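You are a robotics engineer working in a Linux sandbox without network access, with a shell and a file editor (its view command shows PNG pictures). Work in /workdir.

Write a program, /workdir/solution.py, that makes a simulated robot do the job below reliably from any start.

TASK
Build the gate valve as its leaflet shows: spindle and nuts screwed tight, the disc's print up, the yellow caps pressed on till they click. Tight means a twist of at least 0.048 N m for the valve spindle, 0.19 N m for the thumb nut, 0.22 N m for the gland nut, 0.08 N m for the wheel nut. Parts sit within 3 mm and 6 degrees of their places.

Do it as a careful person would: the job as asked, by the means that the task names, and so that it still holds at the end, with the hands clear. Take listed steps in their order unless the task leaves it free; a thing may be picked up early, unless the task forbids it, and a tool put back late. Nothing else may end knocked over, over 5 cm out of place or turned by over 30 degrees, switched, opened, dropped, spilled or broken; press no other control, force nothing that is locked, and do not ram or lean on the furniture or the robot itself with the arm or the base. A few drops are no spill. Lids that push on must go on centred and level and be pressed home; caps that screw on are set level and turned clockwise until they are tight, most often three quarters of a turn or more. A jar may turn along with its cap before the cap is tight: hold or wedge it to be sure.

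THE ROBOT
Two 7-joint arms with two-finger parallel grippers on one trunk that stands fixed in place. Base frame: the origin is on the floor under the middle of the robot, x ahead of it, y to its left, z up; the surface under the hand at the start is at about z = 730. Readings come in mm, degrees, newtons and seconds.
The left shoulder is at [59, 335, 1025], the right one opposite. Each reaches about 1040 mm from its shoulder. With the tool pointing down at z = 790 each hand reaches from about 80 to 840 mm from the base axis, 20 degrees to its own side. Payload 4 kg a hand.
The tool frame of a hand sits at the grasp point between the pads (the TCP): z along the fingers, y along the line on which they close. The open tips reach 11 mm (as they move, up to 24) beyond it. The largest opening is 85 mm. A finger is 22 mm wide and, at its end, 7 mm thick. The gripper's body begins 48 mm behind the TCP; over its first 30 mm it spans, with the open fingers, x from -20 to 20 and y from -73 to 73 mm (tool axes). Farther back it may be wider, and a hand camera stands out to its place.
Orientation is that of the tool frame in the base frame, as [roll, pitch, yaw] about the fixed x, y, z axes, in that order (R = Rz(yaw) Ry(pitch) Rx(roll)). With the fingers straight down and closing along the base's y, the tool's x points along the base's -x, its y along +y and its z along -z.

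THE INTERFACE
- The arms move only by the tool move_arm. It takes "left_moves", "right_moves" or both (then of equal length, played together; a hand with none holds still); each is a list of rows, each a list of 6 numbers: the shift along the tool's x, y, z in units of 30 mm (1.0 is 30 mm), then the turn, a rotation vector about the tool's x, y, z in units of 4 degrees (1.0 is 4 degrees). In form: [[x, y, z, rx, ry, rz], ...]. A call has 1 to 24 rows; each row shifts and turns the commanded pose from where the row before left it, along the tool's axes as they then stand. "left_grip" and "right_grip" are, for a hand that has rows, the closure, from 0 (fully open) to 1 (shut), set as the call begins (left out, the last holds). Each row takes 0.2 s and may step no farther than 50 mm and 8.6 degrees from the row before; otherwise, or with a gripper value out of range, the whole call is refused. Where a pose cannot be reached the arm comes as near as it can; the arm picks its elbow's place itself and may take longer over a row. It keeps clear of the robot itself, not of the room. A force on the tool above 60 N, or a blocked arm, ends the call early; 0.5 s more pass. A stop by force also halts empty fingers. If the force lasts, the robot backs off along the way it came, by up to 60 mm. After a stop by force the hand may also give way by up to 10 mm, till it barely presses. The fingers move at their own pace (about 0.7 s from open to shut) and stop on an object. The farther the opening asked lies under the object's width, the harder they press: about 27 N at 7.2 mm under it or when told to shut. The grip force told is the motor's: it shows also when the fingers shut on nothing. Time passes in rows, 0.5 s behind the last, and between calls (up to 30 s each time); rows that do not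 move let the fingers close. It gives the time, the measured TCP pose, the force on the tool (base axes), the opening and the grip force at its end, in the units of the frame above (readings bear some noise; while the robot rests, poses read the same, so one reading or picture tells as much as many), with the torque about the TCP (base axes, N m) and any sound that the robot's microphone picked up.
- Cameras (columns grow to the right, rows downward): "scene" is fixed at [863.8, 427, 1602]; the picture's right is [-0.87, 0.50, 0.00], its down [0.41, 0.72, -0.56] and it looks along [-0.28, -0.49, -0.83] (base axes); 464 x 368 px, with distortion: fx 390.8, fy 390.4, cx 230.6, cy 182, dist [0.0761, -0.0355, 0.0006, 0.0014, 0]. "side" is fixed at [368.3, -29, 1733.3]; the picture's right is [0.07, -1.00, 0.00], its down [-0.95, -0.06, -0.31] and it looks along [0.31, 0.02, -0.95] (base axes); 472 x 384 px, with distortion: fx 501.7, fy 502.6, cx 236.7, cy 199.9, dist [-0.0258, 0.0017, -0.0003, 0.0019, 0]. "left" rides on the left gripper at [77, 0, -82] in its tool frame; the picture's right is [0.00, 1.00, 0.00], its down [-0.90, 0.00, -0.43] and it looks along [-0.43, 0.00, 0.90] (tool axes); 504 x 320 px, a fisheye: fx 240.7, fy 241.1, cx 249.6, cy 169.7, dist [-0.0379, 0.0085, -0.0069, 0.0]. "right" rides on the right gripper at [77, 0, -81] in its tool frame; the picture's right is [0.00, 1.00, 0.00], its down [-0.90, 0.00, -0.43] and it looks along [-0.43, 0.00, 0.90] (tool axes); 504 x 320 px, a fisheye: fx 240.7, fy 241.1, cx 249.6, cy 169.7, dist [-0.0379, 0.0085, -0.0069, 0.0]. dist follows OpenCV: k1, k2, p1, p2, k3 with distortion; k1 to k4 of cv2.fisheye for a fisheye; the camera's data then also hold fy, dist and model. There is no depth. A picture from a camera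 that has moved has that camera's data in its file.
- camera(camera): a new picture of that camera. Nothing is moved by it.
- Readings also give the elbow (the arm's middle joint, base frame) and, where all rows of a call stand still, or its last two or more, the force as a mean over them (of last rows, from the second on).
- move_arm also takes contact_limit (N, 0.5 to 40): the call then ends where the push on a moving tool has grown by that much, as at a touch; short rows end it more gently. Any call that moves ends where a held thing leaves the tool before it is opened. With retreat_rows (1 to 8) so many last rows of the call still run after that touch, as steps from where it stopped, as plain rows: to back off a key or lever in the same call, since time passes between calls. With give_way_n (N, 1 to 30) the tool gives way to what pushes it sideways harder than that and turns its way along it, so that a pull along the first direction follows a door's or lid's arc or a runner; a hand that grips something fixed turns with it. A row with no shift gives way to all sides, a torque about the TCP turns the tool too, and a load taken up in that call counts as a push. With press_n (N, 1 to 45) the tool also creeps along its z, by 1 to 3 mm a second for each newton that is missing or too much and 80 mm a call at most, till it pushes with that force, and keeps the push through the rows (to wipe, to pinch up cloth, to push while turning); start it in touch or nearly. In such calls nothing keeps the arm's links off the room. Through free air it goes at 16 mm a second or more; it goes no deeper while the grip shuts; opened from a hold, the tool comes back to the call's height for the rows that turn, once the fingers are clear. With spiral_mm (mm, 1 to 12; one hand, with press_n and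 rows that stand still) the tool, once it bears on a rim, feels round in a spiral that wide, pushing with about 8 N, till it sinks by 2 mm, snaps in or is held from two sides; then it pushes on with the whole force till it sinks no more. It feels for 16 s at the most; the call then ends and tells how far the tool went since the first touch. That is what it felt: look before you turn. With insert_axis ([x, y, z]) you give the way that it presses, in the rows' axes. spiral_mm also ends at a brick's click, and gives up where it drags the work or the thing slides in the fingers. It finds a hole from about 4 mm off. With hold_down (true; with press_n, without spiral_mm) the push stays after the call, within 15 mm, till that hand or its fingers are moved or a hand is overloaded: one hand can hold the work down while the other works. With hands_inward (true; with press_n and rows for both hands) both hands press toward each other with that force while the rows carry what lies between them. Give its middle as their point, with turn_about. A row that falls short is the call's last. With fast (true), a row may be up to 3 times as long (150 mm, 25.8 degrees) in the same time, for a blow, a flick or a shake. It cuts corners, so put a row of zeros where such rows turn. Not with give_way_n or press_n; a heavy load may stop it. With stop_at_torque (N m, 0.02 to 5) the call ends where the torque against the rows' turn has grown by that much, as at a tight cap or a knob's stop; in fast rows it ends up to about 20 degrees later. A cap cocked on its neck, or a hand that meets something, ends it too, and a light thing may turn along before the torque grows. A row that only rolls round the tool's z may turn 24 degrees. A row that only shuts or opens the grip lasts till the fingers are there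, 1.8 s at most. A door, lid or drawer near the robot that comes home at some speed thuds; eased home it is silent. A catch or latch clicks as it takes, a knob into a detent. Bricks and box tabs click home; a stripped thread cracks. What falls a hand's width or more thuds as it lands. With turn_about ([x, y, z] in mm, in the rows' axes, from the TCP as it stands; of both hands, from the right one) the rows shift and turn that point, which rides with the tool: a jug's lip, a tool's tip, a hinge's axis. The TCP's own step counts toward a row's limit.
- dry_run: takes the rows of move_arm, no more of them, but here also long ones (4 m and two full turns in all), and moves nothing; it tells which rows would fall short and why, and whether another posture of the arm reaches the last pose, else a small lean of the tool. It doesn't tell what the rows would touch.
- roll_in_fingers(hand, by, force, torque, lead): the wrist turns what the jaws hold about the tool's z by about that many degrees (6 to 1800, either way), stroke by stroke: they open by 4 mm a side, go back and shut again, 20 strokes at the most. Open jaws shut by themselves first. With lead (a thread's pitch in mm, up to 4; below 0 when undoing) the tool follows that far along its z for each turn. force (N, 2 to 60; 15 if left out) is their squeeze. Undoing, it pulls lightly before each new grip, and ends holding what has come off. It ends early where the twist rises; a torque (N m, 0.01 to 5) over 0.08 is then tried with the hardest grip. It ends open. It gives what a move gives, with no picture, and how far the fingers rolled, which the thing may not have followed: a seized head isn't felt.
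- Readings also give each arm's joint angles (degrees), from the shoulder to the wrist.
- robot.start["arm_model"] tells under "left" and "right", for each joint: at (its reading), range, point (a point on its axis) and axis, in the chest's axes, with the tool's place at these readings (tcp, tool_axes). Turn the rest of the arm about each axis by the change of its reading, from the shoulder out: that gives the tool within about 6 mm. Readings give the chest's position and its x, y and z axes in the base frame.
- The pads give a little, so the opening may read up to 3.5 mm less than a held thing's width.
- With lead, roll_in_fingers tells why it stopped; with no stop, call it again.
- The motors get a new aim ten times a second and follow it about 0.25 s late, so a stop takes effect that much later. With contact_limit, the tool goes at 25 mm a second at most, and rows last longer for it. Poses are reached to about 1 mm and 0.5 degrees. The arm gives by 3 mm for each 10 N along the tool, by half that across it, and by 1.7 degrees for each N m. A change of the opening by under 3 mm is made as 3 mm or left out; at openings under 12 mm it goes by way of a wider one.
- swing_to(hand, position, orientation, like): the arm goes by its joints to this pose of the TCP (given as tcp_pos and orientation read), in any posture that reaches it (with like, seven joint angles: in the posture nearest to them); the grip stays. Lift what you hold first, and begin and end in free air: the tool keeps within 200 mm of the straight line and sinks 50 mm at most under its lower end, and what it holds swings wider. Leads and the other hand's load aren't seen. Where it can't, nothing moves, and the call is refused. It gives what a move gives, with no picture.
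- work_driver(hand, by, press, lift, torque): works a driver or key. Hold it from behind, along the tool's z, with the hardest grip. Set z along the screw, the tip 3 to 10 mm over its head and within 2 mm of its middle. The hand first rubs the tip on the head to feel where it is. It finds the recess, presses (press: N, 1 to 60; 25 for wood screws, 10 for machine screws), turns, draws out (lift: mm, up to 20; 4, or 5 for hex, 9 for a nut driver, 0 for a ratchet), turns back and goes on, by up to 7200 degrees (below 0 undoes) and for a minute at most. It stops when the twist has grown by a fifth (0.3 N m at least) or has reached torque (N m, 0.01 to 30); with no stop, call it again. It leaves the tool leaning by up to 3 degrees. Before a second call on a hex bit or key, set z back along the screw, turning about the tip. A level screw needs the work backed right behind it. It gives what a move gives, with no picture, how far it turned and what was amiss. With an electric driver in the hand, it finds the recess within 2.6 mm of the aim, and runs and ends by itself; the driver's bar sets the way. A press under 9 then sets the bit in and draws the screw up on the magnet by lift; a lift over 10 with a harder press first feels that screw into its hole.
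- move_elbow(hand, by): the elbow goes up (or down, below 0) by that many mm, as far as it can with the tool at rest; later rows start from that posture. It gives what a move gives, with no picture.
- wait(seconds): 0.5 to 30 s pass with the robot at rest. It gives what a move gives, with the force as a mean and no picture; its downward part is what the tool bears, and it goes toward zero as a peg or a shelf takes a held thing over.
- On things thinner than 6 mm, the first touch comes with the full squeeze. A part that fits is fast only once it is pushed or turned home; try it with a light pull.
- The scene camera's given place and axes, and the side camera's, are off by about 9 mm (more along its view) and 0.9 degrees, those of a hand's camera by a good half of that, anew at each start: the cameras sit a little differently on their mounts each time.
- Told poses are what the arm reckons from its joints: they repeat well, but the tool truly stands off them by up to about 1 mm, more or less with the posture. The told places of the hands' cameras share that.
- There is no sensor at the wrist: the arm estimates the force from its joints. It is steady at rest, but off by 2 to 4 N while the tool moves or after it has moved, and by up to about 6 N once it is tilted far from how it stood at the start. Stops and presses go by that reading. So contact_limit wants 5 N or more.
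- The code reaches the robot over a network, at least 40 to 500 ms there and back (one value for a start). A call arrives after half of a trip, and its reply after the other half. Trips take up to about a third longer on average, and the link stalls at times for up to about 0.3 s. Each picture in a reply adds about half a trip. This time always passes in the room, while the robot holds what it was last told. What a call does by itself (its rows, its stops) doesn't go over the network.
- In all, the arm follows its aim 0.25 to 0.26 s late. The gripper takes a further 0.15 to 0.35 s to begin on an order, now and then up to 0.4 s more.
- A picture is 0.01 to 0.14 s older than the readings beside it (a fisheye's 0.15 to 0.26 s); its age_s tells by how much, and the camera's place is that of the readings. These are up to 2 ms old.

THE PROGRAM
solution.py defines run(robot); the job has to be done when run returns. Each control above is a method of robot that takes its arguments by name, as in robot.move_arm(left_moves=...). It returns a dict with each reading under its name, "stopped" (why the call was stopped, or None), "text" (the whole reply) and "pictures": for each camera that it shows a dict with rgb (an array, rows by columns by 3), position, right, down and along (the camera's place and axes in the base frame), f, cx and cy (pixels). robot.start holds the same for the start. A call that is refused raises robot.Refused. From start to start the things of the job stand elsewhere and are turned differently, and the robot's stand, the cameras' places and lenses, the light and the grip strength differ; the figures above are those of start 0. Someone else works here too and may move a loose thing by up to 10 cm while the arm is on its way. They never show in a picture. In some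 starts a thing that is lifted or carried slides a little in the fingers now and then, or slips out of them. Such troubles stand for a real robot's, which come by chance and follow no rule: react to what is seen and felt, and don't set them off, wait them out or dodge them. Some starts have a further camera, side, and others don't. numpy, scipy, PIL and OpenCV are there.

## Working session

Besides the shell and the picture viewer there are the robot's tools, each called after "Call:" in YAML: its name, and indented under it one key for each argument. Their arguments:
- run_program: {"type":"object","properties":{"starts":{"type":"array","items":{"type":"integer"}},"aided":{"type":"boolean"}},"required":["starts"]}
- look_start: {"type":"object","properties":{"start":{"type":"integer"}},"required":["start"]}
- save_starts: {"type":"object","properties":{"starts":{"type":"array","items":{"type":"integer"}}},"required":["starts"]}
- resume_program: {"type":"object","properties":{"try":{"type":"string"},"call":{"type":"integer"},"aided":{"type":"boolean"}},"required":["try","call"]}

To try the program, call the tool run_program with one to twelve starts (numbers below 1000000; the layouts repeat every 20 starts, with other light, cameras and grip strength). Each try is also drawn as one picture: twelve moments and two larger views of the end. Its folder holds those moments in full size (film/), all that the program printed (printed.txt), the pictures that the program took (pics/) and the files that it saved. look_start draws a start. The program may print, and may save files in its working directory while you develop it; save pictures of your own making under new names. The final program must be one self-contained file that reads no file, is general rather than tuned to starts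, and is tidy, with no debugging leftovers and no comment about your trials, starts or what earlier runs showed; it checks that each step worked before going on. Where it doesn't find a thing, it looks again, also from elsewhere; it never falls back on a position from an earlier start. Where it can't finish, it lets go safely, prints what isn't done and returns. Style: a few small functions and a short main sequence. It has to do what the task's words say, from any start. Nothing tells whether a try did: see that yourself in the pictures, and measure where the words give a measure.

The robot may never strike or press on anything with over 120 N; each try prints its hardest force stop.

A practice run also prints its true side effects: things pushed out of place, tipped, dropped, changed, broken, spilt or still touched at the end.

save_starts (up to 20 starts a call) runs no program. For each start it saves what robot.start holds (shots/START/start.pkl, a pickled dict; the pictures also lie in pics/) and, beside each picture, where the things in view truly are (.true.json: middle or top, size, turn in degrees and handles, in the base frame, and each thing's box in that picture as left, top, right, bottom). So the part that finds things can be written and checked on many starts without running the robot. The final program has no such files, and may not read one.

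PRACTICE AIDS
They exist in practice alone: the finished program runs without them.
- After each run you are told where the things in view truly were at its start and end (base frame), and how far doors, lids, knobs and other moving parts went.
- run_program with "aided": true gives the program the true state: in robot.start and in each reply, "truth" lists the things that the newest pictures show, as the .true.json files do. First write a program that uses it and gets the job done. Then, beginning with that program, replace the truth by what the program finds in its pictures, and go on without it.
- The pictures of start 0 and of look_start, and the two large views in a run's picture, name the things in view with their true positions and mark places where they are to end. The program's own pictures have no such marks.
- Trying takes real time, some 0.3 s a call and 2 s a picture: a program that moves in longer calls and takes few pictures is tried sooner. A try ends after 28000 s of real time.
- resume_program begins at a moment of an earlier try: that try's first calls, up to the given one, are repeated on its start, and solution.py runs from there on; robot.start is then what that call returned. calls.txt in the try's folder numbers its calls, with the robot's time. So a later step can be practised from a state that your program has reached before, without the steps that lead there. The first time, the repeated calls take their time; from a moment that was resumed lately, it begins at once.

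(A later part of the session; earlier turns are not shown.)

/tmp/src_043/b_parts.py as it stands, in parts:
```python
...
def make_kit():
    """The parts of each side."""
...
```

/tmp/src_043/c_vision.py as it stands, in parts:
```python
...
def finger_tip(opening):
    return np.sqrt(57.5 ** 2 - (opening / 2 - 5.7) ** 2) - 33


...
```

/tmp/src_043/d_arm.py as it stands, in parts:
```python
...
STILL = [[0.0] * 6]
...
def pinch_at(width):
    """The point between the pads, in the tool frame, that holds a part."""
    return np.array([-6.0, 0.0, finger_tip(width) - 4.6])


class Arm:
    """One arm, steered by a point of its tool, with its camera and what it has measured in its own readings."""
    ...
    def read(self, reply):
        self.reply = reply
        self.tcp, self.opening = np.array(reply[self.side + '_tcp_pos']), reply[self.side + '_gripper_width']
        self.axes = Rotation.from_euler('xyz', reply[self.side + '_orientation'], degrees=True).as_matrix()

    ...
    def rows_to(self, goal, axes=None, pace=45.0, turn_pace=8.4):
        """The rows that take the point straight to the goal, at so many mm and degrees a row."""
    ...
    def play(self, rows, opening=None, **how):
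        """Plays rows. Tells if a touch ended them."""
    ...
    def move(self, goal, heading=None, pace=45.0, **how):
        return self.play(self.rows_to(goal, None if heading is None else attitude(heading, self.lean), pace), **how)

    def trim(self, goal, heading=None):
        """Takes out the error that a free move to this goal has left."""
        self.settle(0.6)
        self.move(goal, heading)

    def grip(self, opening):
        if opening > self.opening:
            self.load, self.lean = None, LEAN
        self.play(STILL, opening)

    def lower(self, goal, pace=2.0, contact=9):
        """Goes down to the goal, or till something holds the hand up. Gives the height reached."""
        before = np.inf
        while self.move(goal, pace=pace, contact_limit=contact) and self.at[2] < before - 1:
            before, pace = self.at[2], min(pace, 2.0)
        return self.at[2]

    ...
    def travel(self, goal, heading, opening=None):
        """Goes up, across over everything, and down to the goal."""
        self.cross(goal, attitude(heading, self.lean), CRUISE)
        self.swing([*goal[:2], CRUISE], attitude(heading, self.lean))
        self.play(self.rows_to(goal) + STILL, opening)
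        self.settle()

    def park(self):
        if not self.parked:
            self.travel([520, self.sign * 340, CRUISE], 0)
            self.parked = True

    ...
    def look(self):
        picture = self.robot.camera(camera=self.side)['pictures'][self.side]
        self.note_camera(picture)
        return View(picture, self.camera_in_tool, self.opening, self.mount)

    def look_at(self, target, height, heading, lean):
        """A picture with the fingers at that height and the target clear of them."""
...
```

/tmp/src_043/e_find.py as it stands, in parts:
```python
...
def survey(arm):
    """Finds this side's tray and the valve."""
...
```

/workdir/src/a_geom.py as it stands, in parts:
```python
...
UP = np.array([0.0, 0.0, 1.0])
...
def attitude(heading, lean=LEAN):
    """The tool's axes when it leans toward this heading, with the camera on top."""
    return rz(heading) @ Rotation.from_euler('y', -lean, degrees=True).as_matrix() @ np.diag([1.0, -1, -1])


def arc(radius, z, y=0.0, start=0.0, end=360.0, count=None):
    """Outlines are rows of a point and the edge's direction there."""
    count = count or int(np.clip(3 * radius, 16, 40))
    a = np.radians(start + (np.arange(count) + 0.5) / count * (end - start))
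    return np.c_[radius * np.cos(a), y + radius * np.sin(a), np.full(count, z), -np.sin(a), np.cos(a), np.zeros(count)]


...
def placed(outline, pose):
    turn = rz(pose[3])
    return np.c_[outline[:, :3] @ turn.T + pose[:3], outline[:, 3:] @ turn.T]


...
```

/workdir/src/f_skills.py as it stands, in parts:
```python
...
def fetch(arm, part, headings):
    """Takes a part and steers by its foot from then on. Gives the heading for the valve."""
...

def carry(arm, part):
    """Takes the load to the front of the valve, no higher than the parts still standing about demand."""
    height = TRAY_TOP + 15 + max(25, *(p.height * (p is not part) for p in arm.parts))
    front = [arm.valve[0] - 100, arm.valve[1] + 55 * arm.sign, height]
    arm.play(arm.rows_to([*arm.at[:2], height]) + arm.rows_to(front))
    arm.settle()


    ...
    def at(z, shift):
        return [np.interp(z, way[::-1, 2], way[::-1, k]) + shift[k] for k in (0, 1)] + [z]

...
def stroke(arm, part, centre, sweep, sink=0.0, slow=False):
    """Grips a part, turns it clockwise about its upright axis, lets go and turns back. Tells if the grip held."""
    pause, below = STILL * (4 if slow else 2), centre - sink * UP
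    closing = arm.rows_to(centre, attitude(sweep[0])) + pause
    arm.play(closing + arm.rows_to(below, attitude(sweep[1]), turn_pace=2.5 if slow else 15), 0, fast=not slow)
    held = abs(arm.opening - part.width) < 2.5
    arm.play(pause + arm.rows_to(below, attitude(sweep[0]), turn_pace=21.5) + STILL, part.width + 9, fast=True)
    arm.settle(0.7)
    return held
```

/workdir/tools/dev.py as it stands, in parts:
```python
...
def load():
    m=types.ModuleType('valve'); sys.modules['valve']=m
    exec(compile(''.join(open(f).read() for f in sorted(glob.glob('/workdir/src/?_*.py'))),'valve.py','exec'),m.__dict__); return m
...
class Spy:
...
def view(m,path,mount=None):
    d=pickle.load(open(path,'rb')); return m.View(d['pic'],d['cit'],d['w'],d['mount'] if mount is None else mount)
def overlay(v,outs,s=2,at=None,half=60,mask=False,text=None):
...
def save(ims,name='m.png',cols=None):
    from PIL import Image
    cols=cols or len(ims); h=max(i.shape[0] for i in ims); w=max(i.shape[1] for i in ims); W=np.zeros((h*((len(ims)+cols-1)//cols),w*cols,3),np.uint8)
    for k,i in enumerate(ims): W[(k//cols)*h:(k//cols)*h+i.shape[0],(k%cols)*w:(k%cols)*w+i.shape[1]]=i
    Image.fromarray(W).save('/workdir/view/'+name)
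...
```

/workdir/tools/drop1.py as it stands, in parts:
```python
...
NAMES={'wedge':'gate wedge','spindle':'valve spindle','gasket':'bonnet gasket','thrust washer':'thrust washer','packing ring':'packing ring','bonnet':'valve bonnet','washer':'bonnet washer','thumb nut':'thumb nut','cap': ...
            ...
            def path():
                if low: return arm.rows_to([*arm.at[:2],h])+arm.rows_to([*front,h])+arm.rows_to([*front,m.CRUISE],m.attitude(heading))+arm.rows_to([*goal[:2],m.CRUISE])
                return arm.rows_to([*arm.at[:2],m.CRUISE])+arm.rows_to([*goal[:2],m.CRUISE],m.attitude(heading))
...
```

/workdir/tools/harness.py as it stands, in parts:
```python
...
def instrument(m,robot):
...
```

```bash
cd /workdir; for s in 90:327 92:58 96:564 96:902 97:191 97:830; do d=runs/048_start${s%:*}; n=${s#*:}; echo "-- $s"; awk -v n=$n '$1>=n-4 && $1<=n' $d/log.txt | cut -c1-250; done; grep -n "==== 13" -A75 runs/048_start93/trace.txt | cut -c1-130 | awk 'NR<22 || NR>26 && NR<42'; grep -n "==== 9" -A50 runs/048_start96/trace.txt | cut -c1-130 | head -42
```

```text
-- 90:327
323 t645.6 move_arm right 6 {'contact_limit': 12} p 664.1 -275.8 781.7 o 180.0 -38.0 20.1 F 2.0 0.0 1.1 T 0.22 0.53 0.04 w 38.4 g 0.0 q -21 51 -29 110 -21 -13 51
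324 t647.0 move_arm right 3 {'contact_limit': 9} p 664.1 -275.8 776.6 o 180.0 -38.0 20.1 F 2.8 -0.2 0.9 T 0.29 0.66 -0.01 w 38.4 g 0.1 q -21 52 -29 110 -20 -14 51
325 t648.3 move_arm right 1 {'right_grip': 1.0} p 664.1 -275.8 776.4 o 180.0 -38.0 20.1 F 3.3 -0.5 1.1 T 0.31 0.72 0.02 w 24.1 g 28.6 q -21 52 -29 110 -20 -14 51
326 t649.8 move_arm right 4 {} p 665.2 -276.3 791.2 o 180.0 -38.0 20.0 F 3.7 1.1 -1.9 T 0.19 0.63 -0.17 w 24.1 g 28.8 q -21 50 -28 110 -21 -12 50
327 t651.4 move_arm right 6 {} p 650.6 -175.7 817.0 o 180.0 -38.0 20.1 F 3.2 0.1 -0.1 T 0.20 0.72 -0.10 w 0.0 g 20.1 q -2 44 -20 111 -31 -13 45 stopped in row 4 (right hand): the held thing left the tool; the commanded pose is now the measured one
-- 92:58
54 t97.4 move_arm left 1 {'left_grip': 1.0} p 707.8 307.6 832.8 o -180.0 -38.1 -26.4 F -1.2 0.0 -0.6 T -0.10 -0.11 0.06 w 18.5 g 41.3 q -24 48 -27 98 -26 6 62
55 t100.1 move_arm left 10 {} p 707.7 307.5 867.8 o 179.9 -38.0 -26.4 F -1.7 -0.2 -2.9 T -0.01 -0.16 -0.10 w 18.5 g 41.1 q -23 43 -24 97 -26 12 60
56 t103.1 move_arm left 10 {} p 634.5 38.4 965.1 o -179.9 -37.9 -26.8 F -1.0 0.0 -2.3 T -0.10 0.00 -0.07 w 18.5 g 41.3 q 33 28 9 98 -15 16 13
57 camera left
58 t105.2 move_arm left 6 {} p 731.1 -16.5 1070.5 o -179.9 -37.7 -26.8 F -1.1 0.4 0.5 T -0.16 -0.05 -0.03 w 0.0 g 29.8 q 35 38 16 61 -14 45 8 heard: thud stopped in row 6 (left hand): the held thing left the tool; the commanded pose is now the measur
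-- 96:564
560 t1463.6 move_arm right 1 {'right_grip': 1.0} p 756.2 -289.3 776.7 o -180.0 -38.0 70.0 F 3.4 0.7 0.9 T -0.18 0.36 0.28 w 14.8 g 38.1 q -30 76 -51 56 14 52 77
561 t1465.3 move_arm right 4 {} p 756.4 -290.0 791.3 o -180.0 -38.0 70.0 F 3.3 0.6 -1.7 T 0.15 0.30 0.24 w 14.8 g 37.8 q -30 75 -51 56 14 53 76
562 t1467.7 move_arm right 7 {} p 637.7 -84.4 816.9 o -179.9 -38.0 69.9 F 3.2 -0.6 -0.8 T 0.15 0.18 0.27 w 14.8 g 37.6 q -18 59 -47 90 12 23 56
563 camera right
564 t1470.3 move_arm right 16 {} p 641.1 -79.5 1013.9 o 179.9 -38.0 65.8 F 3.4 -1.4 -0.8 T 0.31 0.35 0.25 w 0.0 g 30.9 q -19 41 -52 81 5 43 47 heard: thud stopped in row 6 (right hand): the held thing left the tool; the commanded pose is now the meas
-- 96:902
898 t2069.9 move_arm right 1 {} p 650.6 -213.0 803.8 o 180.0 -38.0 45.0 F 2.1 -1.4 1.1 T 0.13 0.22 0.22 w 35.9 g 0.1 q -26 53 -37 104 -10 5 62
899 t2071.7 move_arm right 5 {'contact_limit': 12} p 650.1 -213.0 783.6 o 180.0 -38.0 45.0 F 2.4 -0.5 -0.2 T 0.13 0.23 0.22 w 35.9 g 0.0 q -26 55 -37 104 -9 2 63
900 t2073.2 move_arm right 3 {'contact_limit': 9} p 650.3 -213.1 778.8 o -180.0 -38.1 45.0 F 2.7 0.1 -0.3 T 0.05 0.27 0.15 w 35.9 g 0.0 q -26 56 -37 104 -8 2 63
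901 t2074.9 move_arm right 1 {'right_grip': 1.0} p 650.2 -213.1 779.0 o -180.0 -38.1 45.0 F 2.8 0.2 0.2 T 0.04 0.29 0.16 w 22.1 g 37.9 q -26 56 -37 104 -8 2 63
902 t2076.4 move_arm right 4 {} p 650.0 -213.2 793.0 o -180.0 -38.0 44.9 F 2.3 -0.5 -1.2 T 0.14 0.20 0.31 w 0.0 g 30.3 q -26 54 -37 104 -9 3 62 stopped in row 4 (right hand): the held thing left the tool; the commanded pose is now the measured one
-- 97:191
187 t436.3 move_arm left 8 {'contact_limit': 12} p 710.0 173.4 781.1 o -179.8 -38.0 -20.1 F -1.4 0.4 1.4 T -0.09 0.01 0.29 w 34.8 g 0.2 q 3 51 -12 100 -13 -8 26
188 t437.7 move_arm left 3 {'contact_limit': 9} p 710.3 173.2 777.2 o -179.8 -38.1 -20.1 F -1.8 0.8 1.1 T -0.13 -0.08 0.18 w 34.8 g 0.0 q 3 51 -12 100 -13 -8 26
189 t439.0 move_arm left 1 {'left_grip': 1.0} p 710.3 173.2 777.2 o -179.8 -38.1 -20.1 F -1.9 0.7 1.1 T -0.13 -0.10 0.20 w 22.1 g 23.8 q 3 51 -12 100 -13 -8 26
190 t440.5 move_arm left 4 {} p 710.0 173.2 791.3 o -179.8 -38.0 -20.1 F -1.5 1.3 1.0 T -0.20 0.06 -0.14 w 22.1 g 23.7 q 4 50 -12 100 -14 -6 26
191 t441.8 move_arm left 6 {} p 691.0 139.8 850.4 o -179.8 -38.2 -20.0 F -1.6 1.2 2.0 T -0.24 -0.03 0.08 w 0.0 g 19.5 q 12 41 -5 101 -17 -0 22 stopped in row 4 (left hand): the held thing left the tool; the commanded pose is now the measured one
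-- 97:830
826 t1816.1 move_arm right 5 {'contact_limit': 12} p 643.0 -218.8 784.8 o 179.9 -37.9 45.1 F -1.9 -0.2 0.0 T -0.15 -0.10 0.01 w 35.9 g 0.0 q -27 55 -37 105 -9 2 64
827 t1817.4 move_arm right 3 {'contact_limit': 9} p 642.7 -218.8 779.4 o 179.9 -37.9 45.1 F -0.2 0.0 -0.9 T 0.04 0.22 0.08 w 35.9 g 0.0 q -27 56 -37 105 -9 1 64
828 t1818.8 move_arm right 1 {'right_grip': 1.0} p 642.6 -218.8 779.4 o 179.9 -37.9 45.1 F -0.4 -0.5 -0.5 T 0.06 0.20 0.10 w 22.1 g 23.5 q -27 56 -37 105 -9 1 64
829 t1820.3 move_arm right 4 {} p 643.2 -218.6 793.6 o 179.8 -37.9 45.1 F -2.1 1.2 -3.3 T -0.04 -0.34 -0.26 w 22.1 g 23.6 q -27 54 -37 105 -10 3 63
830 t1822.0 move_arm right 5 {} p 636.5 -104.3 819.9 o 180.0 -38.0 45.0 F 0.5 -1.5 -2.2 T 0.15 -0.05 0.06 w 0.0 g 19.0 q -8 48 -31 105 -15 0 53 stopped in row 5 (right hand): the held thing left the tool; the commanded pose is now the measured one
167:#687 t1463 ==== 13 packing ring 3
168-#691 t1466 search see_place v691 d[-1.1  -0.68  0.    0.  ] s1.00
169-#691 t1466 bright_spot v691 d[0.2 0. ] c47
170-#691 t1466 place packing ring 3 [670.35 272.39 754.     6.41]
171-#696 t1474 search approach v696 d[-0.84 -0.94  0.    0.  ] s1.00
172-#701 t1481 fetch packing ring 3 w17.9 h-20 point[-8.17 -0.   23.18] later-27
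173-#703 t1483 fit v703 d[-0.25 -0.48  0.    0.  ] s0.55
174-#703 t1483 search see_in_hand v703 d[-0.66 -1.36  0.    0.  ] s0.66
175-#707 t1489 fit v707 d[0.71 0.04 0.   0.  ] s0.52
176-#707 t1489 search see_in_hand v707 d[-2.87  2.44  0.    0.  ] s0.62
177-#710 t1493 lower descend z923.1 (+4.1) xy[-0.03  0.27] F[0.  3.5 4.7]
178-#713 t1496 lower ease_in z923.2 (+4.6) xy[ 0.07 -0.01] F[-1.5  4.   5.4]
179-#716 t1500 lower ease_in z919.2 (+0.6) xy[-0.04 -0.09] F[-0.6  2.   0.9]
180-#717 t1501 lower descend z919.5 (+0.5) xy[-0.04 -0.19] F[-0.5  2.1  0.9]
181-#719 t1505 lower descend z908.6 (+31.1) xy[0.46 0.  ] F[0.5 1.7 0.7] STOP
182-#722 t1509 lower ease_in z908.5 (+4.4) xy[-0.44  0.33] F[-4.4  4.3  5. ]
183-#725 t1513 lower ease_in z908.4 (+4.3) xy[ 0.13 -0.35] F[-1.4  1.8  5.9]
184-#728 t1516 lower ease_in z908.4 (+4.3) xy[ 1.43 -0.44] F[-1.9  2.2  5.1]
185-#731 t1520 lower ease_in z908.4 (+4.3) xy[1.23 0.1 ] F[-2.4  1.6  4.9]
186-#734 t1524 lower ease_in z908.5 (+4.4) xy[0.57 0.2 ] F[-5.3  5.4  4. ]
187-#737 t1528 lower ease_in z909.4 (+5.3) xy[0.12 0.49] F[-7.8  5.5  2.4]
193-#755 t1551 lower ease_in z909.7 (+5.6) xy[-0.66  0.88] F[-9.3  7.   2.8]
194-#758 t1555 lower ease_in z909.8 (+5.7) xy[-1.34 -1.24] F[-13.5   6.3   2.7]
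195-#761 t1559 lower ease_in z911.3 (+7.2) xy[ 1.07 -2.38] F[-6.9  0.9  1.9]
196-#764 t1562 lower ease_in z908.6 (+4.5) xy[2.19 1.44] F[-3.   0.   7.4]
197-#767 t1567 lower ease_in z908.7 (+4.6) xy[ 1.04 -0.58] F[-0.5  2.4  4.3]
198-#770 t1571 lower ease_in z908.9 (+4.8) xy[1.05 0.39] F[-0.7  4.8  2. ]
199-#773 t1574 lower ease_in z908.9 (+4.8) xy[-0.41  0.96] F[-5.   7.3  3.2]
200-#776 t1580 lower ease_in z908.0 (+3.9) xy[ 1.08 -1.02] F[-0.5  2.8  2.9]
201-#776 t1580 PRINT the packing ring 3 does not go on; trying again
202-#781 t1593 lower put_back z758.7 (+5.7) xy[ 0.31 -0.34] F[-0.9  1.1  9.4]
203-#787 t1602 search see_place v787 d[-0.6  -0.23  0.    0.  ] s1.00
204-#787 t1602 bright_spot v787 d[ 1.  -2.2] c53
205-#787 t1602 place packing ring 3 [669.51 271.46 754.     6.41]
206-#792 t1611 search approach v792 d[ 2.62 -1.2   0.    0.  ] s0.82
207-#797 t1618 fetch packing ring 3 w17.1 h-20 point[-8.53  0.   22.49] later-27
113:#538 t1419 ==== 9 cap 1
114-#542 t1428 search see_place v542 d[-0.13  0.44  0.    0.  ] s0.90
115-#542 t1428 bright_spot v542 d[-0.4 -0.4] c73
116-#542 t1428 place cap 1 [ 709.32 -316.32  748.     -0.77]
117-#547 t1440 search approach v547 d[ 1.58 -7.63  0.    0.  ] s0.06
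118-#551 t1446 place cap 1 [ 758.93 -281.78  748.      0.  ]
119-#556 t1457 search approach v556 d[-0.16  0.58  0.    0.  ] s1.00
120-#561 t1465 fetch cap 1 w14.8 h70 point[-10.98  -0.    27.85] later-18
121-#563 t1468 fit v563 d[1.1  0.17 0.   0.  ] s1.00
122-#564 t1470 PRINT the cap 1 slipped out of the fingers; trying again
123-#570 t1480 search see_place v570 d[-0.58 -0.14  0.    0.  ] s0.83
124-#570 t1480 bright_spot v570 d[-0.2  0. ] c79
125-#570 t1480 place cap 1 [ 758.77 -281.2   748.      0.  ]
126-#575 t1491 search approach v575 d[-8.21  6.15  0.    0.  ] s0.06
127-#579 t1498 place cap 1 [638.07 -98.45 730.     0.  ]
128-#584 t1507 search approach v584 d[-7.73  8.26  0.    0.  ] s0.59
129-#584 t1507 place cap 1 [ 646.15 -107.81  730.      0.  ]
130-#589 t1515 search approach v589 d[ 1.48 -3.76  0.    0.  ] s0.66
131-#589 t1515 place cap 1 [628.74 -90.4  730.     0.  ]
132-#594 t1525 search approach v594 d[0.55 3.31 0.   0.  ] s0.61
133-#594 t1525 place cap 1 [649.54 -96.24 730.     0.  ]
134-#599 t1534 search approach v599 d[2.98 2.95 0.   0.  ] s0.71
135-#602 t1539 PRINT the fingers did not get down to the cap 1; trying again
136-#608 t1549 search see_place v608 d[-0.3   0.22  0.    0.  ] s0.92
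137-#608 t1549 bright_spot v608 d[-0.4 -0.2] c67
138-#608 t1549 place cap 1 [652.52 -93.29 730.     0.  ]
139-#613 t1559 search approach v613 d[-0.2  -3.71  0.    0.  ] s0.63
140-#617 t1565 place cap 1 [ 646.9  -107.37  730.      0.  ]
141-#622 t1573 search approach v622 d[ 0.96 -3.9   0.    0.  ] s0.68
142-#622 t1573 place cap 1 [650.32 -96.12 730.     0.  ]
143-#627 t1581 search approach v627 d[2.64 2.51 0.   0.  ] s0.68
144-#651 t1618 place cap 1 [640.22 -86.78 730.     0.  ]
145-#656 t1627 search approach v656 d[4.43 1.35 0.   0.  ] s0.63
146-#656 t1627 place cap 1 [466.6  -81.65 730.     0.  ]
147-#661 t1636 search approach v661 d[-2.21  8.02  0.    0.  ] s0.06
148-#661 t1636 place cap 1 [760.55 192.16 730.     0.  ]
149-#666 t1648 search approach v666 d[-5.1  -2.71  0.    0.  ] s0.74
150-#669 t1654 PRINT the fingers did not get down to the cap 1; trying again
151-#675 t1664 search see_place v675 d[-0.62 -0.46  0.    0.  ] s0.81
152-#675 t1664 bright_spot v675 d[-0.2  0.4] c82
153-#675 t1664 place cap 1 [755.45 189.44 730.     0.  ]
154-#680 t1673 search approach v680 d[ 0.22 -0.01  0.    0.  ] s0.68
```

```bash
cd /workdir; rm -rf /tmp/src_048; cp -r src /tmp/src_048; python3 - <<'E'
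def sub(f,a,b):
    s=open(f).read(); assert s.count(a)==1,(f,a,s.count(a)); open(f,'w').write(s.replace(a,b))
sub('src/f_skills.py','''    """Grips a part, turns it clockwise about its upright axis, lets go and turns back. Tells if the grip held."""
    pause, below = STILL * (4 if slow else 2), centre - sink * UP
    closing = arm.rows_to(centre, attitude(sweep[0])) + pause
    arm.play(closing + arm.rows_to(below, attitude(sweep[1]), turn_pace=2.5 if slow else 15), 0, fast=not slow)
    held = abs(arm.opening - part.width) < 2.5
''','''    """Grips a part, turns it clockwise about its upright axis, lets go and turns back. Tells if the grip held
    for the stroke's first half: in its second the pads may ride off a nut that is tight."""
    pause, below = STILL * (4 if slow else 2), centre - sink * UP
    rows = arm.rows_to(centre, attitude(sweep[0])) + pause
    rows += arm.rows_to(below, attitude(sweep[1]), turn_pace=2.5 if slow else 15)
    arm.play(rows[:24], 0, fast=not slow)
    held = abs(arm.opening - part.width) < 2.5
    if rows[24:]:
        arm.play(rows[24:], 0)
''')
sub('src/f_skills.py','''def carry(arm, part):''','''def tip_over(arm, spot, width, heights, leans):
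    """Gives a part on the table a quarter turn about the line between the pads, which keep just clear of the table.
    `heights` are those of the part's middle, and `leans` those of the hand, before and after."""
    ups = [UP @ attitude(0, lean) for lean in leans]
    corners = [(-11 * np.sign(lean), 0, finger_tip(width)) for lean in leans]
    arm.point = sum(up * (up @ corner + height - 0.5) for up, corner, height in zip(ups, corners, heights))
    for arm.lean, height, opening in zip(leans, heights, (0, width + 10)):
        arm.move(spot[:3] + 30 * UP, spot[3])
        arm.trim(spot[:3] + 20 * UP, spot[3])
        arm.lower(spot[:3] + height * UP)
        arm.grip(opening)
        arm.move(spot[:3] + 30 * UP, pace=8)


def carry(arm, part):''')
E
cat > tools/exp_tip.py <<'E'
import sys; sys.path.insert(0,'/workdir/tools')
import dev,harness,pickle,traceback,os,numpy as np
from drop1 import NAMES
def ticket(tag):
    for k in range(100):
        try: os.mkdir(f'/tmp/ticket_{tag}_{k}'); return k
        except FileExistsError: pass
def setup(robot):
    m=dev.load(); robot=dev.Spy(robot); say=harness.instrument(m,robot)
    kit=m.make_kit(); arms={side:m.Arm(robot,side,parts) for side,parts in kit.items()}
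    for a in arms.values(): a.park()
    A=arms['right']; m.survey(A)
    b=kit['left'][-1]; b.fell_at=np.array([600,30,730]); m.fetch(A,b,(0,)); A.travel([600,-470,750],30); A.lower([600,-470,729],4); A.grip(45); A.point=m.pinch_at(20); A.move([*A.at[:2],900])
    return m,robot,say,arms,A
def main(robot):
    name=['thumb nut 1','gland','cap 1','gland nut','wheel nut'][ticket('a')%5]
    m,robot,say,arms,A=setup(robot); part=next(p for p in A.parts if p.name==name); rng=np.random.default_rng(1)
    spot=np.array([560,10,730,20.]); rec=[]
    m.fetch(A,part,(20,)); A.travel(spot[:3]+20*m.UP,20); A.lower(spot[:3]-m.UP); A.grip(part.width+10); A.move(spot[:3]+30*m.UP)
    h=[part.height/2,part.width/2]
    for k,leans in enumerate([(-25,65),(-25,65),(65,-25),(65,-25)]):
        m.tip_over(A,spot,part.width,h,leans); h=h[::-1]
        A.point=m.pinch_at(part.width); A.move(spot[:3]+60*m.UP,20); A.move(spot[:3]+40*m.UP,20); v=A.look()
        t=[t for t in robot.truth if t['name']==NAMES[name.rstrip(' 123')] and t['centre'][1]>-100]
        print(name,k,leans,robot.n,[(q['centre'],q['yaw'],q['tilt']) for q in t]); n2=0
        if k<3:
            n2=A.look_at(spot[:3]+[*rng.uniform(-70,70,2),0],885,20,25).n; A.point=m.pinch_at(part.width); A.move(spot[:3]+130*m.UP,20); A.move(spot[:3]+40*m.UP,20)
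        rec.append((name,k,v.n,n2,t)); pickle.dump(rec,open('rec.pkl','wb'))
    print('end',robot.n,robot.t)
E
cat > solution.py <<'E'
import sys; sys.path.insert(0,'/workdir/tools')
import exp_tip
def run(robot): exp_tip.main(robot)
E
python3 -c "
import sys; sys.path.insert(0,'tools'); import dev,exp_tip; m=dev.load()"
```

```text
(no output)
```

Call:
run_program:
  starts: [1,3,5,8,10]
  aided: true

```text
start 1: the program ran to its end; ended at 248 s after 134 calls; force stops 0; side effects: none; picture: runs/049_start1/film.png
truly, at the start (base frame, mm): gate wedge middle [742.0, 286.0, 785.0], turned -84.0 degrees; thrust washer middle [755.0, 173.0, 757.0], turned -84.0 degrees; bonnet gasket middle [590.0, 215.0, 758.0], turned -84.0 degrees; valve bonnet middle [592.0, 30.0, 762.0], turned -103.0 degrees; bonnet washer middle [758.0, -195.0, 757.0], turned -91.0 degrees; bonnet washer middle [703.0, -194.0, 757.0], turned -91.0 degrees; packing ring middle [667.0, 277.0, 757.0], turned -84.0 degrees; packing ring middle [673.0, 223.0, 757.0], turned -84.0 degrees; packing ring middle [678.0, 169.0, 757.0], turned -84.0 degrees; packing gland middle [648.0, -194.0, 754.0], turned -91.0 degrees; spare handwheel middle [554.0, -97.0, 734.0], turned -79.0 degrees; wheel disc middle [647.0, -248.0, 757.0], turned -91.0 degrees; valve spindle middle [750.0, 226.0, 807.0], turned -84.0 degrees; thumb nut middle [757.0, -249.0, 755.0], turned -91.0 degrees; stud cap middle [757.0, -303.0, 755.0], turned -91.0 degrees; thumb nut middle [702.0, -248.0, 755.0], turned -91.0 degrees
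truly, at the end (base frame, mm): gate wedge middle [742.0, 286.0, 785.0], turned -84.0 degrees; thrust washer middle [755.0, 173.0, 757.0], turned -84.0 degrees; bonnet gasket middle [590.0, 215.0, 758.0], turned -84.0 degrees; valve bonnet middle [602.0, -470.0, 762.0], turned -60.0 degrees; bonnet washer middle [758.0, -195.0, 757.0], turned -91.0 degrees; bonnet washer middle [703.0, -194.0, 757.0], turned -91.0 degrees; packing ring middle [667.0, 277.0, 757.0], turned -84.0 degrees; packing ring middle [673.0, 223.0, 757.0], turned -84.0 degrees; packing ring middle [678.0, 169.0, 757.0], turned -84.0 degrees; packing gland middle [648.0, -194.0, 754.0], turned -91.0 degrees; spare handwheel middle [554.0, -97.0, 734.0], turned -79.0 degrees; wheel disc middle [647.0, -248.0, 757.0], turned -91.0 degrees; valve spindle middle [750.0, 226.0, 807.0], turned -84.0 degrees; thumb nut middle [757.0, -249.0, 755.0], turned -91.0 degrees; stud cap middle [757.0, -303.0, 755.0], turned -91.0 degrees; thumb nut middle [559.0, 9.0, 737.0], turned -85.0 degrees
thumb nut 1 0 (-25, 65) 80 [([562.0, 11.0, 742.0], -70.0, 90)]
thumb nut 1 1 (-25, 65) 98 [([567.0, 12.0, 737.0], -55.0, 180)]
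thumb nut 1 2 (65, -25) 116 [([562.0, 10.0, 743.0], -70.0, 90)]
thumb nut 1 3 (65, -25) 134 [([559.0, 9.0, 737.0], -85.0, 0)]
end 134 247.6

start 3: the program ran to its end; ended at 227 s after 130 calls; force stops 0; side effects: none; picture: runs/049_start3/film.png
truly, at the start (base frame, mm): gate wedge middle [769.0, 284.0, 785.0], turned -90.0 degrees; thrust washer middle [769.0, 171.0, 757.0], turned -90.0 degrees; bonnet gasket middle [610.0, 230.0, 758.0], turned -90.0 degrees; valve bonnet middle [616.0, 26.0, 762.0], turned -88.0 degrees; bonnet washer middle [789.0, -251.0, 757.0], turned -93.0 degrees; bonnet washer middle [734.0, -248.0, 757.0], turned -93.0 degrees; packing ring middle [693.0, 283.0, 757.0], turned -90.0 degrees; packing ring middle [693.0, 229.0, 757.0], turned -90.0 degrees; packing ring middle [692.0, 175.0, 757.0], turned -90.0 degrees; packing gland middle [679.0, -245.0, 754.0], turned -93.0 degrees; spare handwheel middle [563.0, -108.0, 734.0], turned -68.0 degrees; wheel disc middle [676.0, -299.0, 757.0], turned -93.0 degrees; valve spindle middle [770.0, 224.0, 807.0], turned -90.0 degrees; thumb nut middle [786.0, -305.0, 755.0], turned -93.0 degrees; stud cap middle [783.0, -358.0, 755.0], turned -93.0 degrees; thumb nut middle [731.0, -302.0, 755.0], turned -93.0 degrees
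truly, at the end (base frame, mm): gate wedge middle [769.0, 284.0, 785.0], turned -90.0 degrees; thrust washer middle [769.0, 171.0, 757.0], turned -90.0 degrees; bonnet gasket middle [610.0, 230.0, 758.0], turned -90.0 degrees; valve bonnet middle [600.0, -469.0, 762.0], turned -60.0 degrees; bonnet washer middle [789.0, -251.0, 757.0], turned -93.0 degrees; bonnet washer middle [734.0, -248.0, 757.0], turned -93.0 degrees; packing ring middle [693.0, 283.0, 757.0], turned -90.0 degrees; packing ring middle [693.0, 229.0, 757.0], turned -90.0 degrees; packing ring middle [692.0, 175.0, 757.0], turned -90.0 degrees; packing gland middle [554.0, 15.0, 740.0], turned -156.0 degrees; spare handwheel middle [563.0, -108.0, 734.0], turned -68.0 degrees; wheel disc middle [676.0, -299.0, 757.0], turned -93.0 degrees; valve spindle middle [770.0, 224.0, 807.0], turned -90.0 degrees; thumb nut middle [786.0, -305.0, 755.0], turned -93.0 degrees; stud cap middle [783.0, -358.0, 755.0], turned -93.0 degrees; thumb nut middle [731.0, -302.0, 755.0], turned -93.0 degrees
gland 0 (-25, 65) 71 [([563.0, 9.0, 740.0], -77.0, 76)]
gland 1 (-25, 65) 90 [([546.0, 21.0, 740.0], -63.0, 76)]
gland 2 (65, -25) 111 [([564.0, 23.0, 740.0], -50.0, 76)]
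gland 3 (65, -25) 130 [([554.0, 15.0, 740.0], -156.0, 76)]
end 130 227.1

start 5: the program ran to its end; ended at 214 s after 125 calls; force stops 0; side effects: none; picture: runs/049_start5/film.png
truly, at the start (base frame, mm): gate wedge middle [789.0, 281.0, 785.0], turned -120.0 degrees; thrust washer middle [733.0, 183.0, 757.0], turned -120.0 degrees; bonnet gasket middle [624.0, 314.0, 758.0], turned -120.0 degrees; valve bonnet middle [595.0, 26.0, 762.0], turned -90.0 degrees; bonnet washer middle [789.0, -318.0, 757.0], turned -128.0 degrees; bonnet washer middle [746.0, -284.0, 757.0], turned -128.0 degrees; packing ring middle [723.0, 319.0, 757.0], turned -120.0 degrees; packing ring middle [696.0, 272.0, 757.0], turned -120.0 degrees; packing ring middle [668.0, 225.0, 757.0], turned -120.0 degrees; packing gland middle [702.0, -250.0, 754.0], turned -128.0 degrees; spare handwheel middle [592.0, -112.0, 734.0], turned -62.0 degrees; wheel disc middle [669.0, -293.0, 757.0], turned -128.0 degrees; valve spindle middle [760.0, 229.0, 807.0], turned -120.0 degrees; thumb nut middle [756.0, -361.0, 755.0], turned -128.0 degrees; stud cap middle [722.0, -403.0, 755.0], turned -128.0 degrees; thumb nut middle [712.0, -327.0, 755.0], turned -128.0 degrees
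truly, at the end (base frame, mm): gate wedge middle [789.0, 281.0, 785.0], turned -120.0 degrees; thrust washer middle [733.0, 183.0, 757.0], turned -120.0 degrees; bonnet gasket middle [624.0, 314.0, 758.0], turned -120.0 degrees; valve bonnet middle [602.0, -469.0, 762.0], turned -60.0 degrees; bonnet washer middle [789.0, -318.0, 757.0], turned -128.0 degrees; bonnet washer middle [746.0, -284.0, 757.0], turned -128.0 degrees; packing ring middle [723.0, 319.0, 757.0], turned -120.0 degrees; packing ring middle [696.0, 272.0, 757.0], turned -120.0 degrees; packing ring middle [668.0, 225.0, 757.0], turned -120.0 degrees; packing gland middle [702.0, -250.0, 754.0], turned -128.0 degrees; spare handwheel middle [592.0, -112.0, 734.0], turned -62.0 degrees; wheel disc middle [669.0, -293.0, 757.0], turned -128.0 degrees; valve spindle middle [760.0, 229.0, 807.0], turned -120.0 degrees; thumb nut middle [756.0, -361.0, 755.0], turned -128.0 degrees; stud cap middle [722.0, -403.0, 755.0], turned -128.0 degrees; thumb nut middle [712.0, -327.0, 755.0], turned -128.0 degrees
gland nut 0 (-25, 65) 71 []
gland nut 1 (-25, 65) 89 []
gland nut 2 (65, -25) 107 []
gland nut 3 (65, -25) 125 []
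end 125 214.3

start 8: the program ran to its end; ended at 211 s after 126 calls; force stops 0; side effects: none; picture: runs/049_start8/film.png
truly, at the start (base frame, mm): gate wedge middle [738.0, 317.0, 785.0], turned -76.0 degrees; thrust washer middle [768.0, 208.0, 757.0], turned -76.0 degrees; bonnet gasket middle [598.0, 225.0, 758.0], turned -76.0 degrees; valve bonnet middle [567.0, 19.0, 762.0], turned -92.0 degrees; bonnet washer middle [761.0, -239.0, 757.0], turned -97.0 degrees; bonnet washer middle [706.0, -233.0, 757.0], turned -97.0 degrees; packing ring middle [665.0, 298.0, 757.0], turned -76.0 degrees; packing ring middle [679.0, 245.0, 757.0], turned -76.0 degrees; packing ring middle [692.0, 193.0, 757.0], turned -76.0 degrees; packing gland middle [652.0, -226.0, 754.0], turned -97.0 degrees; spare handwheel middle [566.0, -112.0, 734.0], turned -74.0 degrees; wheel disc middle [645.0, -280.0, 757.0], turned -97.0 degrees; valve spindle middle [754.0, 260.0, 807.0], turned -76.0 degrees; thumb nut middle [755.0, -293.0, 755.0], turned -97.0 degrees; stud cap middle [748.0, -346.0, 755.0], turned -97.0 degrees; thumb nut middle [700.0, -286.0, 755.0], turned -97.0 degrees
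truly, at the end (base frame, mm): gate wedge middle [738.0, 317.0, 785.0], turned -76.0 degrees; thrust washer middle [768.0, 208.0, 757.0], turned -76.0 degrees; bonnet gasket middle [598.0, 225.0, 758.0], turned -76.0 degrees; valve bonnet middle [602.0, -470.0, 762.0], turned -60.0 degrees; bonnet washer middle [761.0, -239.0, 757.0], turned -97.0 degrees; bonnet washer middle [706.0, -233.0, 757.0], turned -97.0 degrees; packing ring middle [665.0, 298.0, 757.0], turned -76.0 degrees; packing ring middle [679.0, 245.0, 757.0], turned -76.0 degrees; packing ring middle [692.0, 193.0, 757.0], turned -76.0 degrees; packing gland middle [652.0, -226.0, 754.0], turned -97.0 degrees; spare handwheel middle [566.0, -112.0, 734.0], turned -74.0 degrees; wheel disc middle [645.0, -280.0, 757.0], turned -97.0 degrees; valve spindle middle [754.0, 260.0, 807.0], turned -76.0 degrees; thumb nut middle [755.0, -293.0, 755.0], turned -97.0 degrees; stud cap middle [748.0, -346.0, 755.0], turned -97.0 degrees; thumb nut middle [700.0, -286.0, 755.0], turned -97.0 degrees
wheel nut 0 (-25, 65) 71 []
wheel nut 1 (-25, 65) 90 []
wheel nut 2 (65, -25) 108 []
wheel nut 3 (65, -25) 126 []
end 126 211.2

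start 10: the program ran to its end; ended at 258 s after 135 calls; force stops 0; side effects: none; picture: runs/049_start10/film.png
truly, at the start (base frame, mm): gate wedge middle [743.0, 337.0, 785.0], turned -73.0 degrees; thrust washer middle [777.0, 229.0, 757.0], turned -73.0 degrees; bonnet gasket middle [607.0, 238.0, 758.0], turned -73.0 degrees; valve bonnet middle [569.0, 50.0, 762.0], turned -77.0 degrees; bonnet washer middle [721.0, -216.0, 757.0], turned -86.0 degrees; bonnet washer middle [666.0, -220.0, 757.0], turned -86.0 degrees; packing ring middle [671.0, 314.0, 757.0], turned -73.0 degrees; packing ring middle [686.0, 262.0, 757.0], turned -73.0 degrees; packing ring middle [702.0, 210.0, 757.0], turned -73.0 degrees; packing gland middle [611.0, -224.0, 754.0], turned -86.0 degrees; spare handwheel middle [577.0, -82.0, 734.0], turned -62.0 degrees; wheel disc middle [615.0, -278.0, 757.0], turned -86.0 degrees; valve spindle middle [761.0, 279.0, 807.0], turned -73.0 degrees; thumb nut middle [725.0, -270.0, 755.0], turned -86.0 degrees; stud cap middle [729.0, -323.0, 755.0], turned -86.0 degrees; thumb nut middle [670.0, -274.0, 755.0], turned -86.0 degrees
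truly, at the end (base frame, mm): gate wedge middle [743.0, 337.0, 785.0], turned -73.0 degrees; thrust washer middle [777.0, 229.0, 757.0], turned -73.0 degrees; bonnet gasket middle [607.0, 238.0, 758.0], turned -73.0 degrees; valve bonnet middle [601.0, -470.0, 762.0], turned -60.0 degrees; bonnet washer middle [721.0, -216.0, 757.0], turned -86.0 degrees; bonnet washer middle [666.0, -220.0, 757.0], turned -86.0 degrees; packing ring middle [671.0, 314.0, 757.0], turned -73.0 degrees; packing ring middle [686.0, 262.0, 757.0], turned -73.0 degrees; packing ring middle [702.0, 210.0, 757.0], turned -73.0 degrees; packing gland middle [611.0, -224.0, 754.0], turned -86.0 degrees; spare handwheel middle [577.0, -82.0, 734.0], turned -62.0 degrees; wheel disc middle [615.0, -278.0, 757.0], turned -86.0 degrees; valve spindle middle [761.0, 279.0, 807.0], turned -73.0 degrees; thumb nut middle [725.0, -270.0, 755.0], turned -86.0 degrees; stud cap middle [729.0, -323.0, 755.0], turned -86.0 degrees; thumb nut middle [670.0, -274.0, 755.0], turned -86.0 degrees
cap 1 0 (-25, 65) 81 []
cap 1 1 (-25, 65) 99 []
cap 1 2 (65, -25) 117 []
cap 1 3 (65, -25) 135 []
end 135 257.8
```

```bash
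cd /workdir; cat > /tmp/a.py <<'E'
import sys,glob,pickle; sys.path.insert(0,'tools')
import dev,numpy as np
m=dev.load()
ims=[]
for d in sorted(glob.glob('runs/049_*')):
    for name,k,n,n2,t in pickle.load(open(d+'/rec.pkl','rb')):
        v=dev.view(m,f'{d}/v{n:04d}.pkl')
        ims.append(dev.overlay(v,[m.placed(m.arc(0.3,0),(560,10,737,0))],s=3,at=[560,10,737],half=42,text=f"{name} {k}"))
dev.save([ims[j*4+i] for i in range(4) for j in range(5)],cols=5)
E
python3 /tmp/a.py; sed -n 58,100p runs/049_start3/log.txt | cut -c1-190
```

```text
58 t105.9 move_arm right 1 {} p 554.1 7.2 791.7 o 180.0 -38.1 19.9 F -0.2 1.2 -3.2 T -0.22 -0.11 -0.26 w 33.6 g 0.1 q 57 46 23 114 5 -13 -31
59 t108.8 move_arm right 8 {} p 568.6 12.4 782.1 o -179.8 23.0 20.1 F 0.8 1.9 1.4 T -0.20 0.06 0.24 w 33.6 g 0.0 q 31 82 -5 10 0 110 -13
60 t112.8 move_arm right 1 {} p 567.1 12.1 770.8 o -179.9 24.0 20.0 F 2.3 5.0 2.8 T -0.61 0.23 0.48 w 33.6 g 0.0 q 31 88 -33 1 27 115 -13
61 t114.8 move_arm right 7 {'contact_limit': 9} p 566.8 12.3 759.7 o 179.9 23.9 20.1 F 1.0 1.3 -0.2 T -0.27 0.21 0.02 w 33.6 g 0.1 q 31 88 -33 4 27 112 -14
62 t116.1 move_arm right 1 {'right_grip': 1.0} p 567.0 12.3 759.6 o 179.9 23.9 20.0 F 0.9 1.4 -0.6 T -0.28 0.23 0.03 w 22.7 g 31.1 q 31 88 -33 4 27 112 -14
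63 t117.3 move_arm right 3 {} p 566.8 12.5 782.4 o 179.9 23.9 20.0 F -0.7 3.2 0.5 T -0.49 -0.15 0.43 w 22.7 g 30.5 q 31 87 -32 1 27 115 -13
64 t122.8 move_arm right 11 {} p 539.6 1.8 769.9 o 179.4 -66.2 20.7 F -1.2 0.5 -5.0 T 0.03 -0.44 -0.19 w 22.7 g 31.1 q 94 94 66 128 -1 -54 -86
65 t124.4 move_arm right 1 {} p 539.8 3.0 760.5 o -179.7 -65.3 19.9 F 0.2 0.8 -4.7 T -0.10 -0.43 -0.30 w 22.7 g 30.8 q 94 94 65 127 -1 -54 -86
66 t126.0 move_arm right 5 {'contact_limit': 9} p 540.2 3.6 751.9 o -179.8 -65.3 19.9 F 0.5 1.2 -4.8 T -0.08 -0.37 -0.23 w 22.7 g 30.6 q 94 95 64 127 -2 -54 -86
67 t127.2 move_arm right 1 {'right_grip': 0.61} p 540.2 3.6 752.0 o -179.8 -65.3 19.9 F 0.5 1.2 -4.6 T -0.08 -0.38 -0.24 w 33.6 g 0.0 q 94 95 64 127 -2 -54 -86
68 t128.4 move_arm right 3 {} p 539.8 3.7 771.0 o -179.8 -65.3 19.9 F -2.4 1.2 -4.4 T -0.05 -0.52 -0.56 w 33.6 g 0.1 q 94 93 66 128 1 -54 -86
69 t130.7 move_arm right 4 {} p 551.6 7.5 809.5 o -179.7 -38.4 19.6 F -1.1 1.5 -2.5 T -0.15 -0.17 -0.21 w 33.6 g 0.0 q 69 48 41 114 48 -17 -79
70 t131.5 move_arm right 1 {} p 552.3 7.5 790.7 o -179.6 -38.4 19.5 F -0.4 2.4 -1.5 T -0.52 -0.18 -0.38 w 33.6 g 0.1 q 69 52 43 114 45 -20 -78
71 camera right
72 t133.9 move_arm right 6 {} p 489.8 45.9 967.0 o 179.8 -25.6 20.2 F 0.5 0.5 -1.9 T -0.15 -0.04 -0.16 w 33.6 g 0.0 q 37 26 -14 95 29 40 -48
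73 t135.8 move_arm right 3 {} p 491.1 48.0 905.4 o 179.9 -25.6 20.1 F -0.2 2.1 -3.8 T -0.28 -0.24 -0.13 w 33.6 g 0.0 q 41 31 -10 100 34 31 -54
74 camera right
75 t137.3 move_arm right 2 {} p 552.8 8.1 879.1 o -179.5 -37.5 19.5 F 0.6 2.0 -4.2 T -0.23 -0.19 -0.38 w 33.6 g 0.1 q 55 34 20 111 50 2 -72
76 t139.1 move_arm right 2 {} p 551.6 8.7 787.9 o -179.6 -37.6 19.5 F -0.6 0.3 -2.9 T -0.17 -0.32 -0.13 w 33.6 g 0.0 q 66 50 37 114 40 -17 -71
77 t142.6 move_arm right 8 {} p 571.5 14.7 775.9 o -179.4 22.8 19.8 F -0.4 1.7 -1.2 T -0.27 0.04 0.29 w 33.6 g 0.1 q 30 85 -20 6 14 111 -14
78 t143.8 move_arm right 1 {} p 570.8 15.6 772.6 o -179.7 23.0 19.8 F 2.3 2.9 -0.3 T -0.53 0.29 0.21 w 33.6 g 0.0 q 31 87 -19 2 14 113 -14
79 t146.4 move_arm right 5 {'contact_limit': 9} p 571.7 15.3 765.5 o -179.7 22.9 19.7 F 0.9 3.3 0.4 T -0.51 -0.01 0.20 w 33.6 g 0.0 q 31 87 -19 3 14 112 -14
80 t148.0 move_arm right 1 {'right_grip': 1.0} p 572.9 14.4 769.4 o -179.7 22.7 19.7 F 1.7 1.9 4.7 T -0.40 0.12 0.14 w 0.0 g 21.3 q 31 87 -19 4 14 112 -14
81 t149.1 move_arm right 3 {} p 571.8 14.7 784.5 o -179.7 22.7 19.8 F 0.7 3.0 -0.1 T -0.45 0.16 0.26 w 0.0 g 25.1 q 31 86 -19 3 13 114 -14 stopped in row 3 (right hand): the held thing left 
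82 t153.9 move_arm right 11 {} p 545.0 5.2 773.3 o -179.6 -64.8 19.6 F 0.4 -0.1 -3.7 T -0.09 -0.30 -0.11 w 0.0 g 25.2 q 80 74 44 127 -13 -57 -51
83 t154.7 move_arm right 1 {} p 546.2 5.2 768.4 o -179.5 -65.6 19.6 F -2.1 0.1 3.6 T -0.03 -0.52 -0.36 w 0.0 g 21.5 q 80 76 44 127 -15 -58 -51
84 t156.3 move_arm right 7 {'contact_limit': 9} p 546.4 6.2 768.0 o -179.8 -65.7 19.8 F -1.9 -0.2 -0.7 T 0.06 -0.48 -0.16 w 0.0 g 24.8 q 80 76 44 126 -15 -58 -51 stopped in row 5 (right hand
85 t158.1 move_arm right 9 {'contact_limit': 9} p 546.7 5.6 768.1 o 179.9 -65.4 19.9 F -0.6 -0.1 -1.6 T 0.00 -0.40 -0.19 w 0.0 g 25.0 q 80 76 44 126 -15 -57 -50 stopped in row 6 (right hand)
86 t160.0 move_arm right 1 {'right_grip': 0.61} p 544.5 4.7 767.9 o 179.9 -65.4 19.9 F -1.4 -1.7 -4.0 T 0.18 -0.47 0.02 w 32.8 g 0.1 q 80 76 43 127 -15 -57 -50
87 t160.9 move_arm right 1 {} p 544.7 4.4 774.7 o 179.9 -65.3 19.9 F -1.4 1.6 -5.0 T -0.15 -0.48 -0.56 w 32.8 g 0.0 q 80 74 44 127 -14 -57 -50
88 t162.3 move_arm right 4 {} p 552.6 8.0 809.4 o 179.8 -38.3 19.9 F -1.0 1.7 -3.8 T -0.16 -0.26 -0.27 w 32.8 g 0.1 q 62 45 30 114 25 -11 -53
89 t163.4 move_arm right 1 {} p 552.9 7.5 789.8 o -180.0 -38.2 19.8 F -1.7 -0.1 -2.7 T -0.03 -0.35 -0.07 w 32.8 g 0.0 q 62 48 32 114 26 -15 -55
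90 camera right
91 t166.4 move_arm right 7 {} p 440.2 46.8 964.4 o 179.9 -25.1 20.0 F 0.3 0.2 -2.2 T -0.07 -0.11 -0.07 w 32.8 g 0.0 q 52 22 0 101 22 38 -47
92 t167.6 move_arm right 3 {} p 440.1 46.5 904.8 o 179.9 -25.1 20.0 F -0.3 2.2 -3.0 T -0.33 -0.08 -0.23 w 32.8 g 0.0 q 55 27 4 106 25 28 -52
93 camera right
94 t169.7 move_arm right 3 {} p 552.7 8.1 878.5 o 180.0 -37.8 20.0 F -0.4 2.2 -2.0 T -0.37 -0.09 -0.32 w 32.8 g 0.0 q 56 34 22 111 35 1 -56
95 t170.9 move_arm right 2 {} p 552.6 7.6 789.3 o -179.9 -37.9 20.1 F 0.2 0.9 -1.3 T -0.23 0.04 -0.21 w 32.8 g 0.0 q 62 48 32 114 28 -15 -57
96 t172.4 move_arm right 4 {} p 544.6 4.4 774.6 o -179.4 -64.9 19.2 F -1.4 -1.2 -4.9 T 0.09 -0.56 -0.01 w 32.8 g 0.2 q 82 76 47 127 -12 -56 -55
97 t173.2 move_arm right 1 {} p 545.9 5.1 765.7 o -179.5 -65.3 19.7 F -1.9 -1.2 -0.7 T 0.11 -0.43 -0.15 w 32.8 g 0.0 q 82 78 46 127 -13 -57 -55
98 t175.0 move_arm right 7 {'contact_limit': 9} p 547.5 9.1 764.1 o -178.1 -66.0 18.7 F -2.4 1.0 -3.1 T -0.09 -0.71 -0.41 w 32.8 g 0.1 q 81 78 46 126 -14 -58 -55 stopped in row 6 (right hand
99 t176.8 move_arm right 7 {'contact_limit': 9} p 548.6 9.4 762.9 o -177.8 -66.3 18.5 F -2.3 -1.0 -0.6 T 0.09 -0.33 -0.13 w 33.3 g 0.1 q 81 78 46 126 -14 -58 -54 stopped in row 6 (right hand
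100 t178.7 move_arm right 7 {'contact_limit': 9} p 547.7 12.9 760.9 o -177.0 -66.3 17.9 F -0.7 -1.0 -4.2 T 0.05 -0.40 -0.07 w 32.8 g 0.0 q 81 79 45 125 -15 -58 -54 stopped in row 6 (right ha
```

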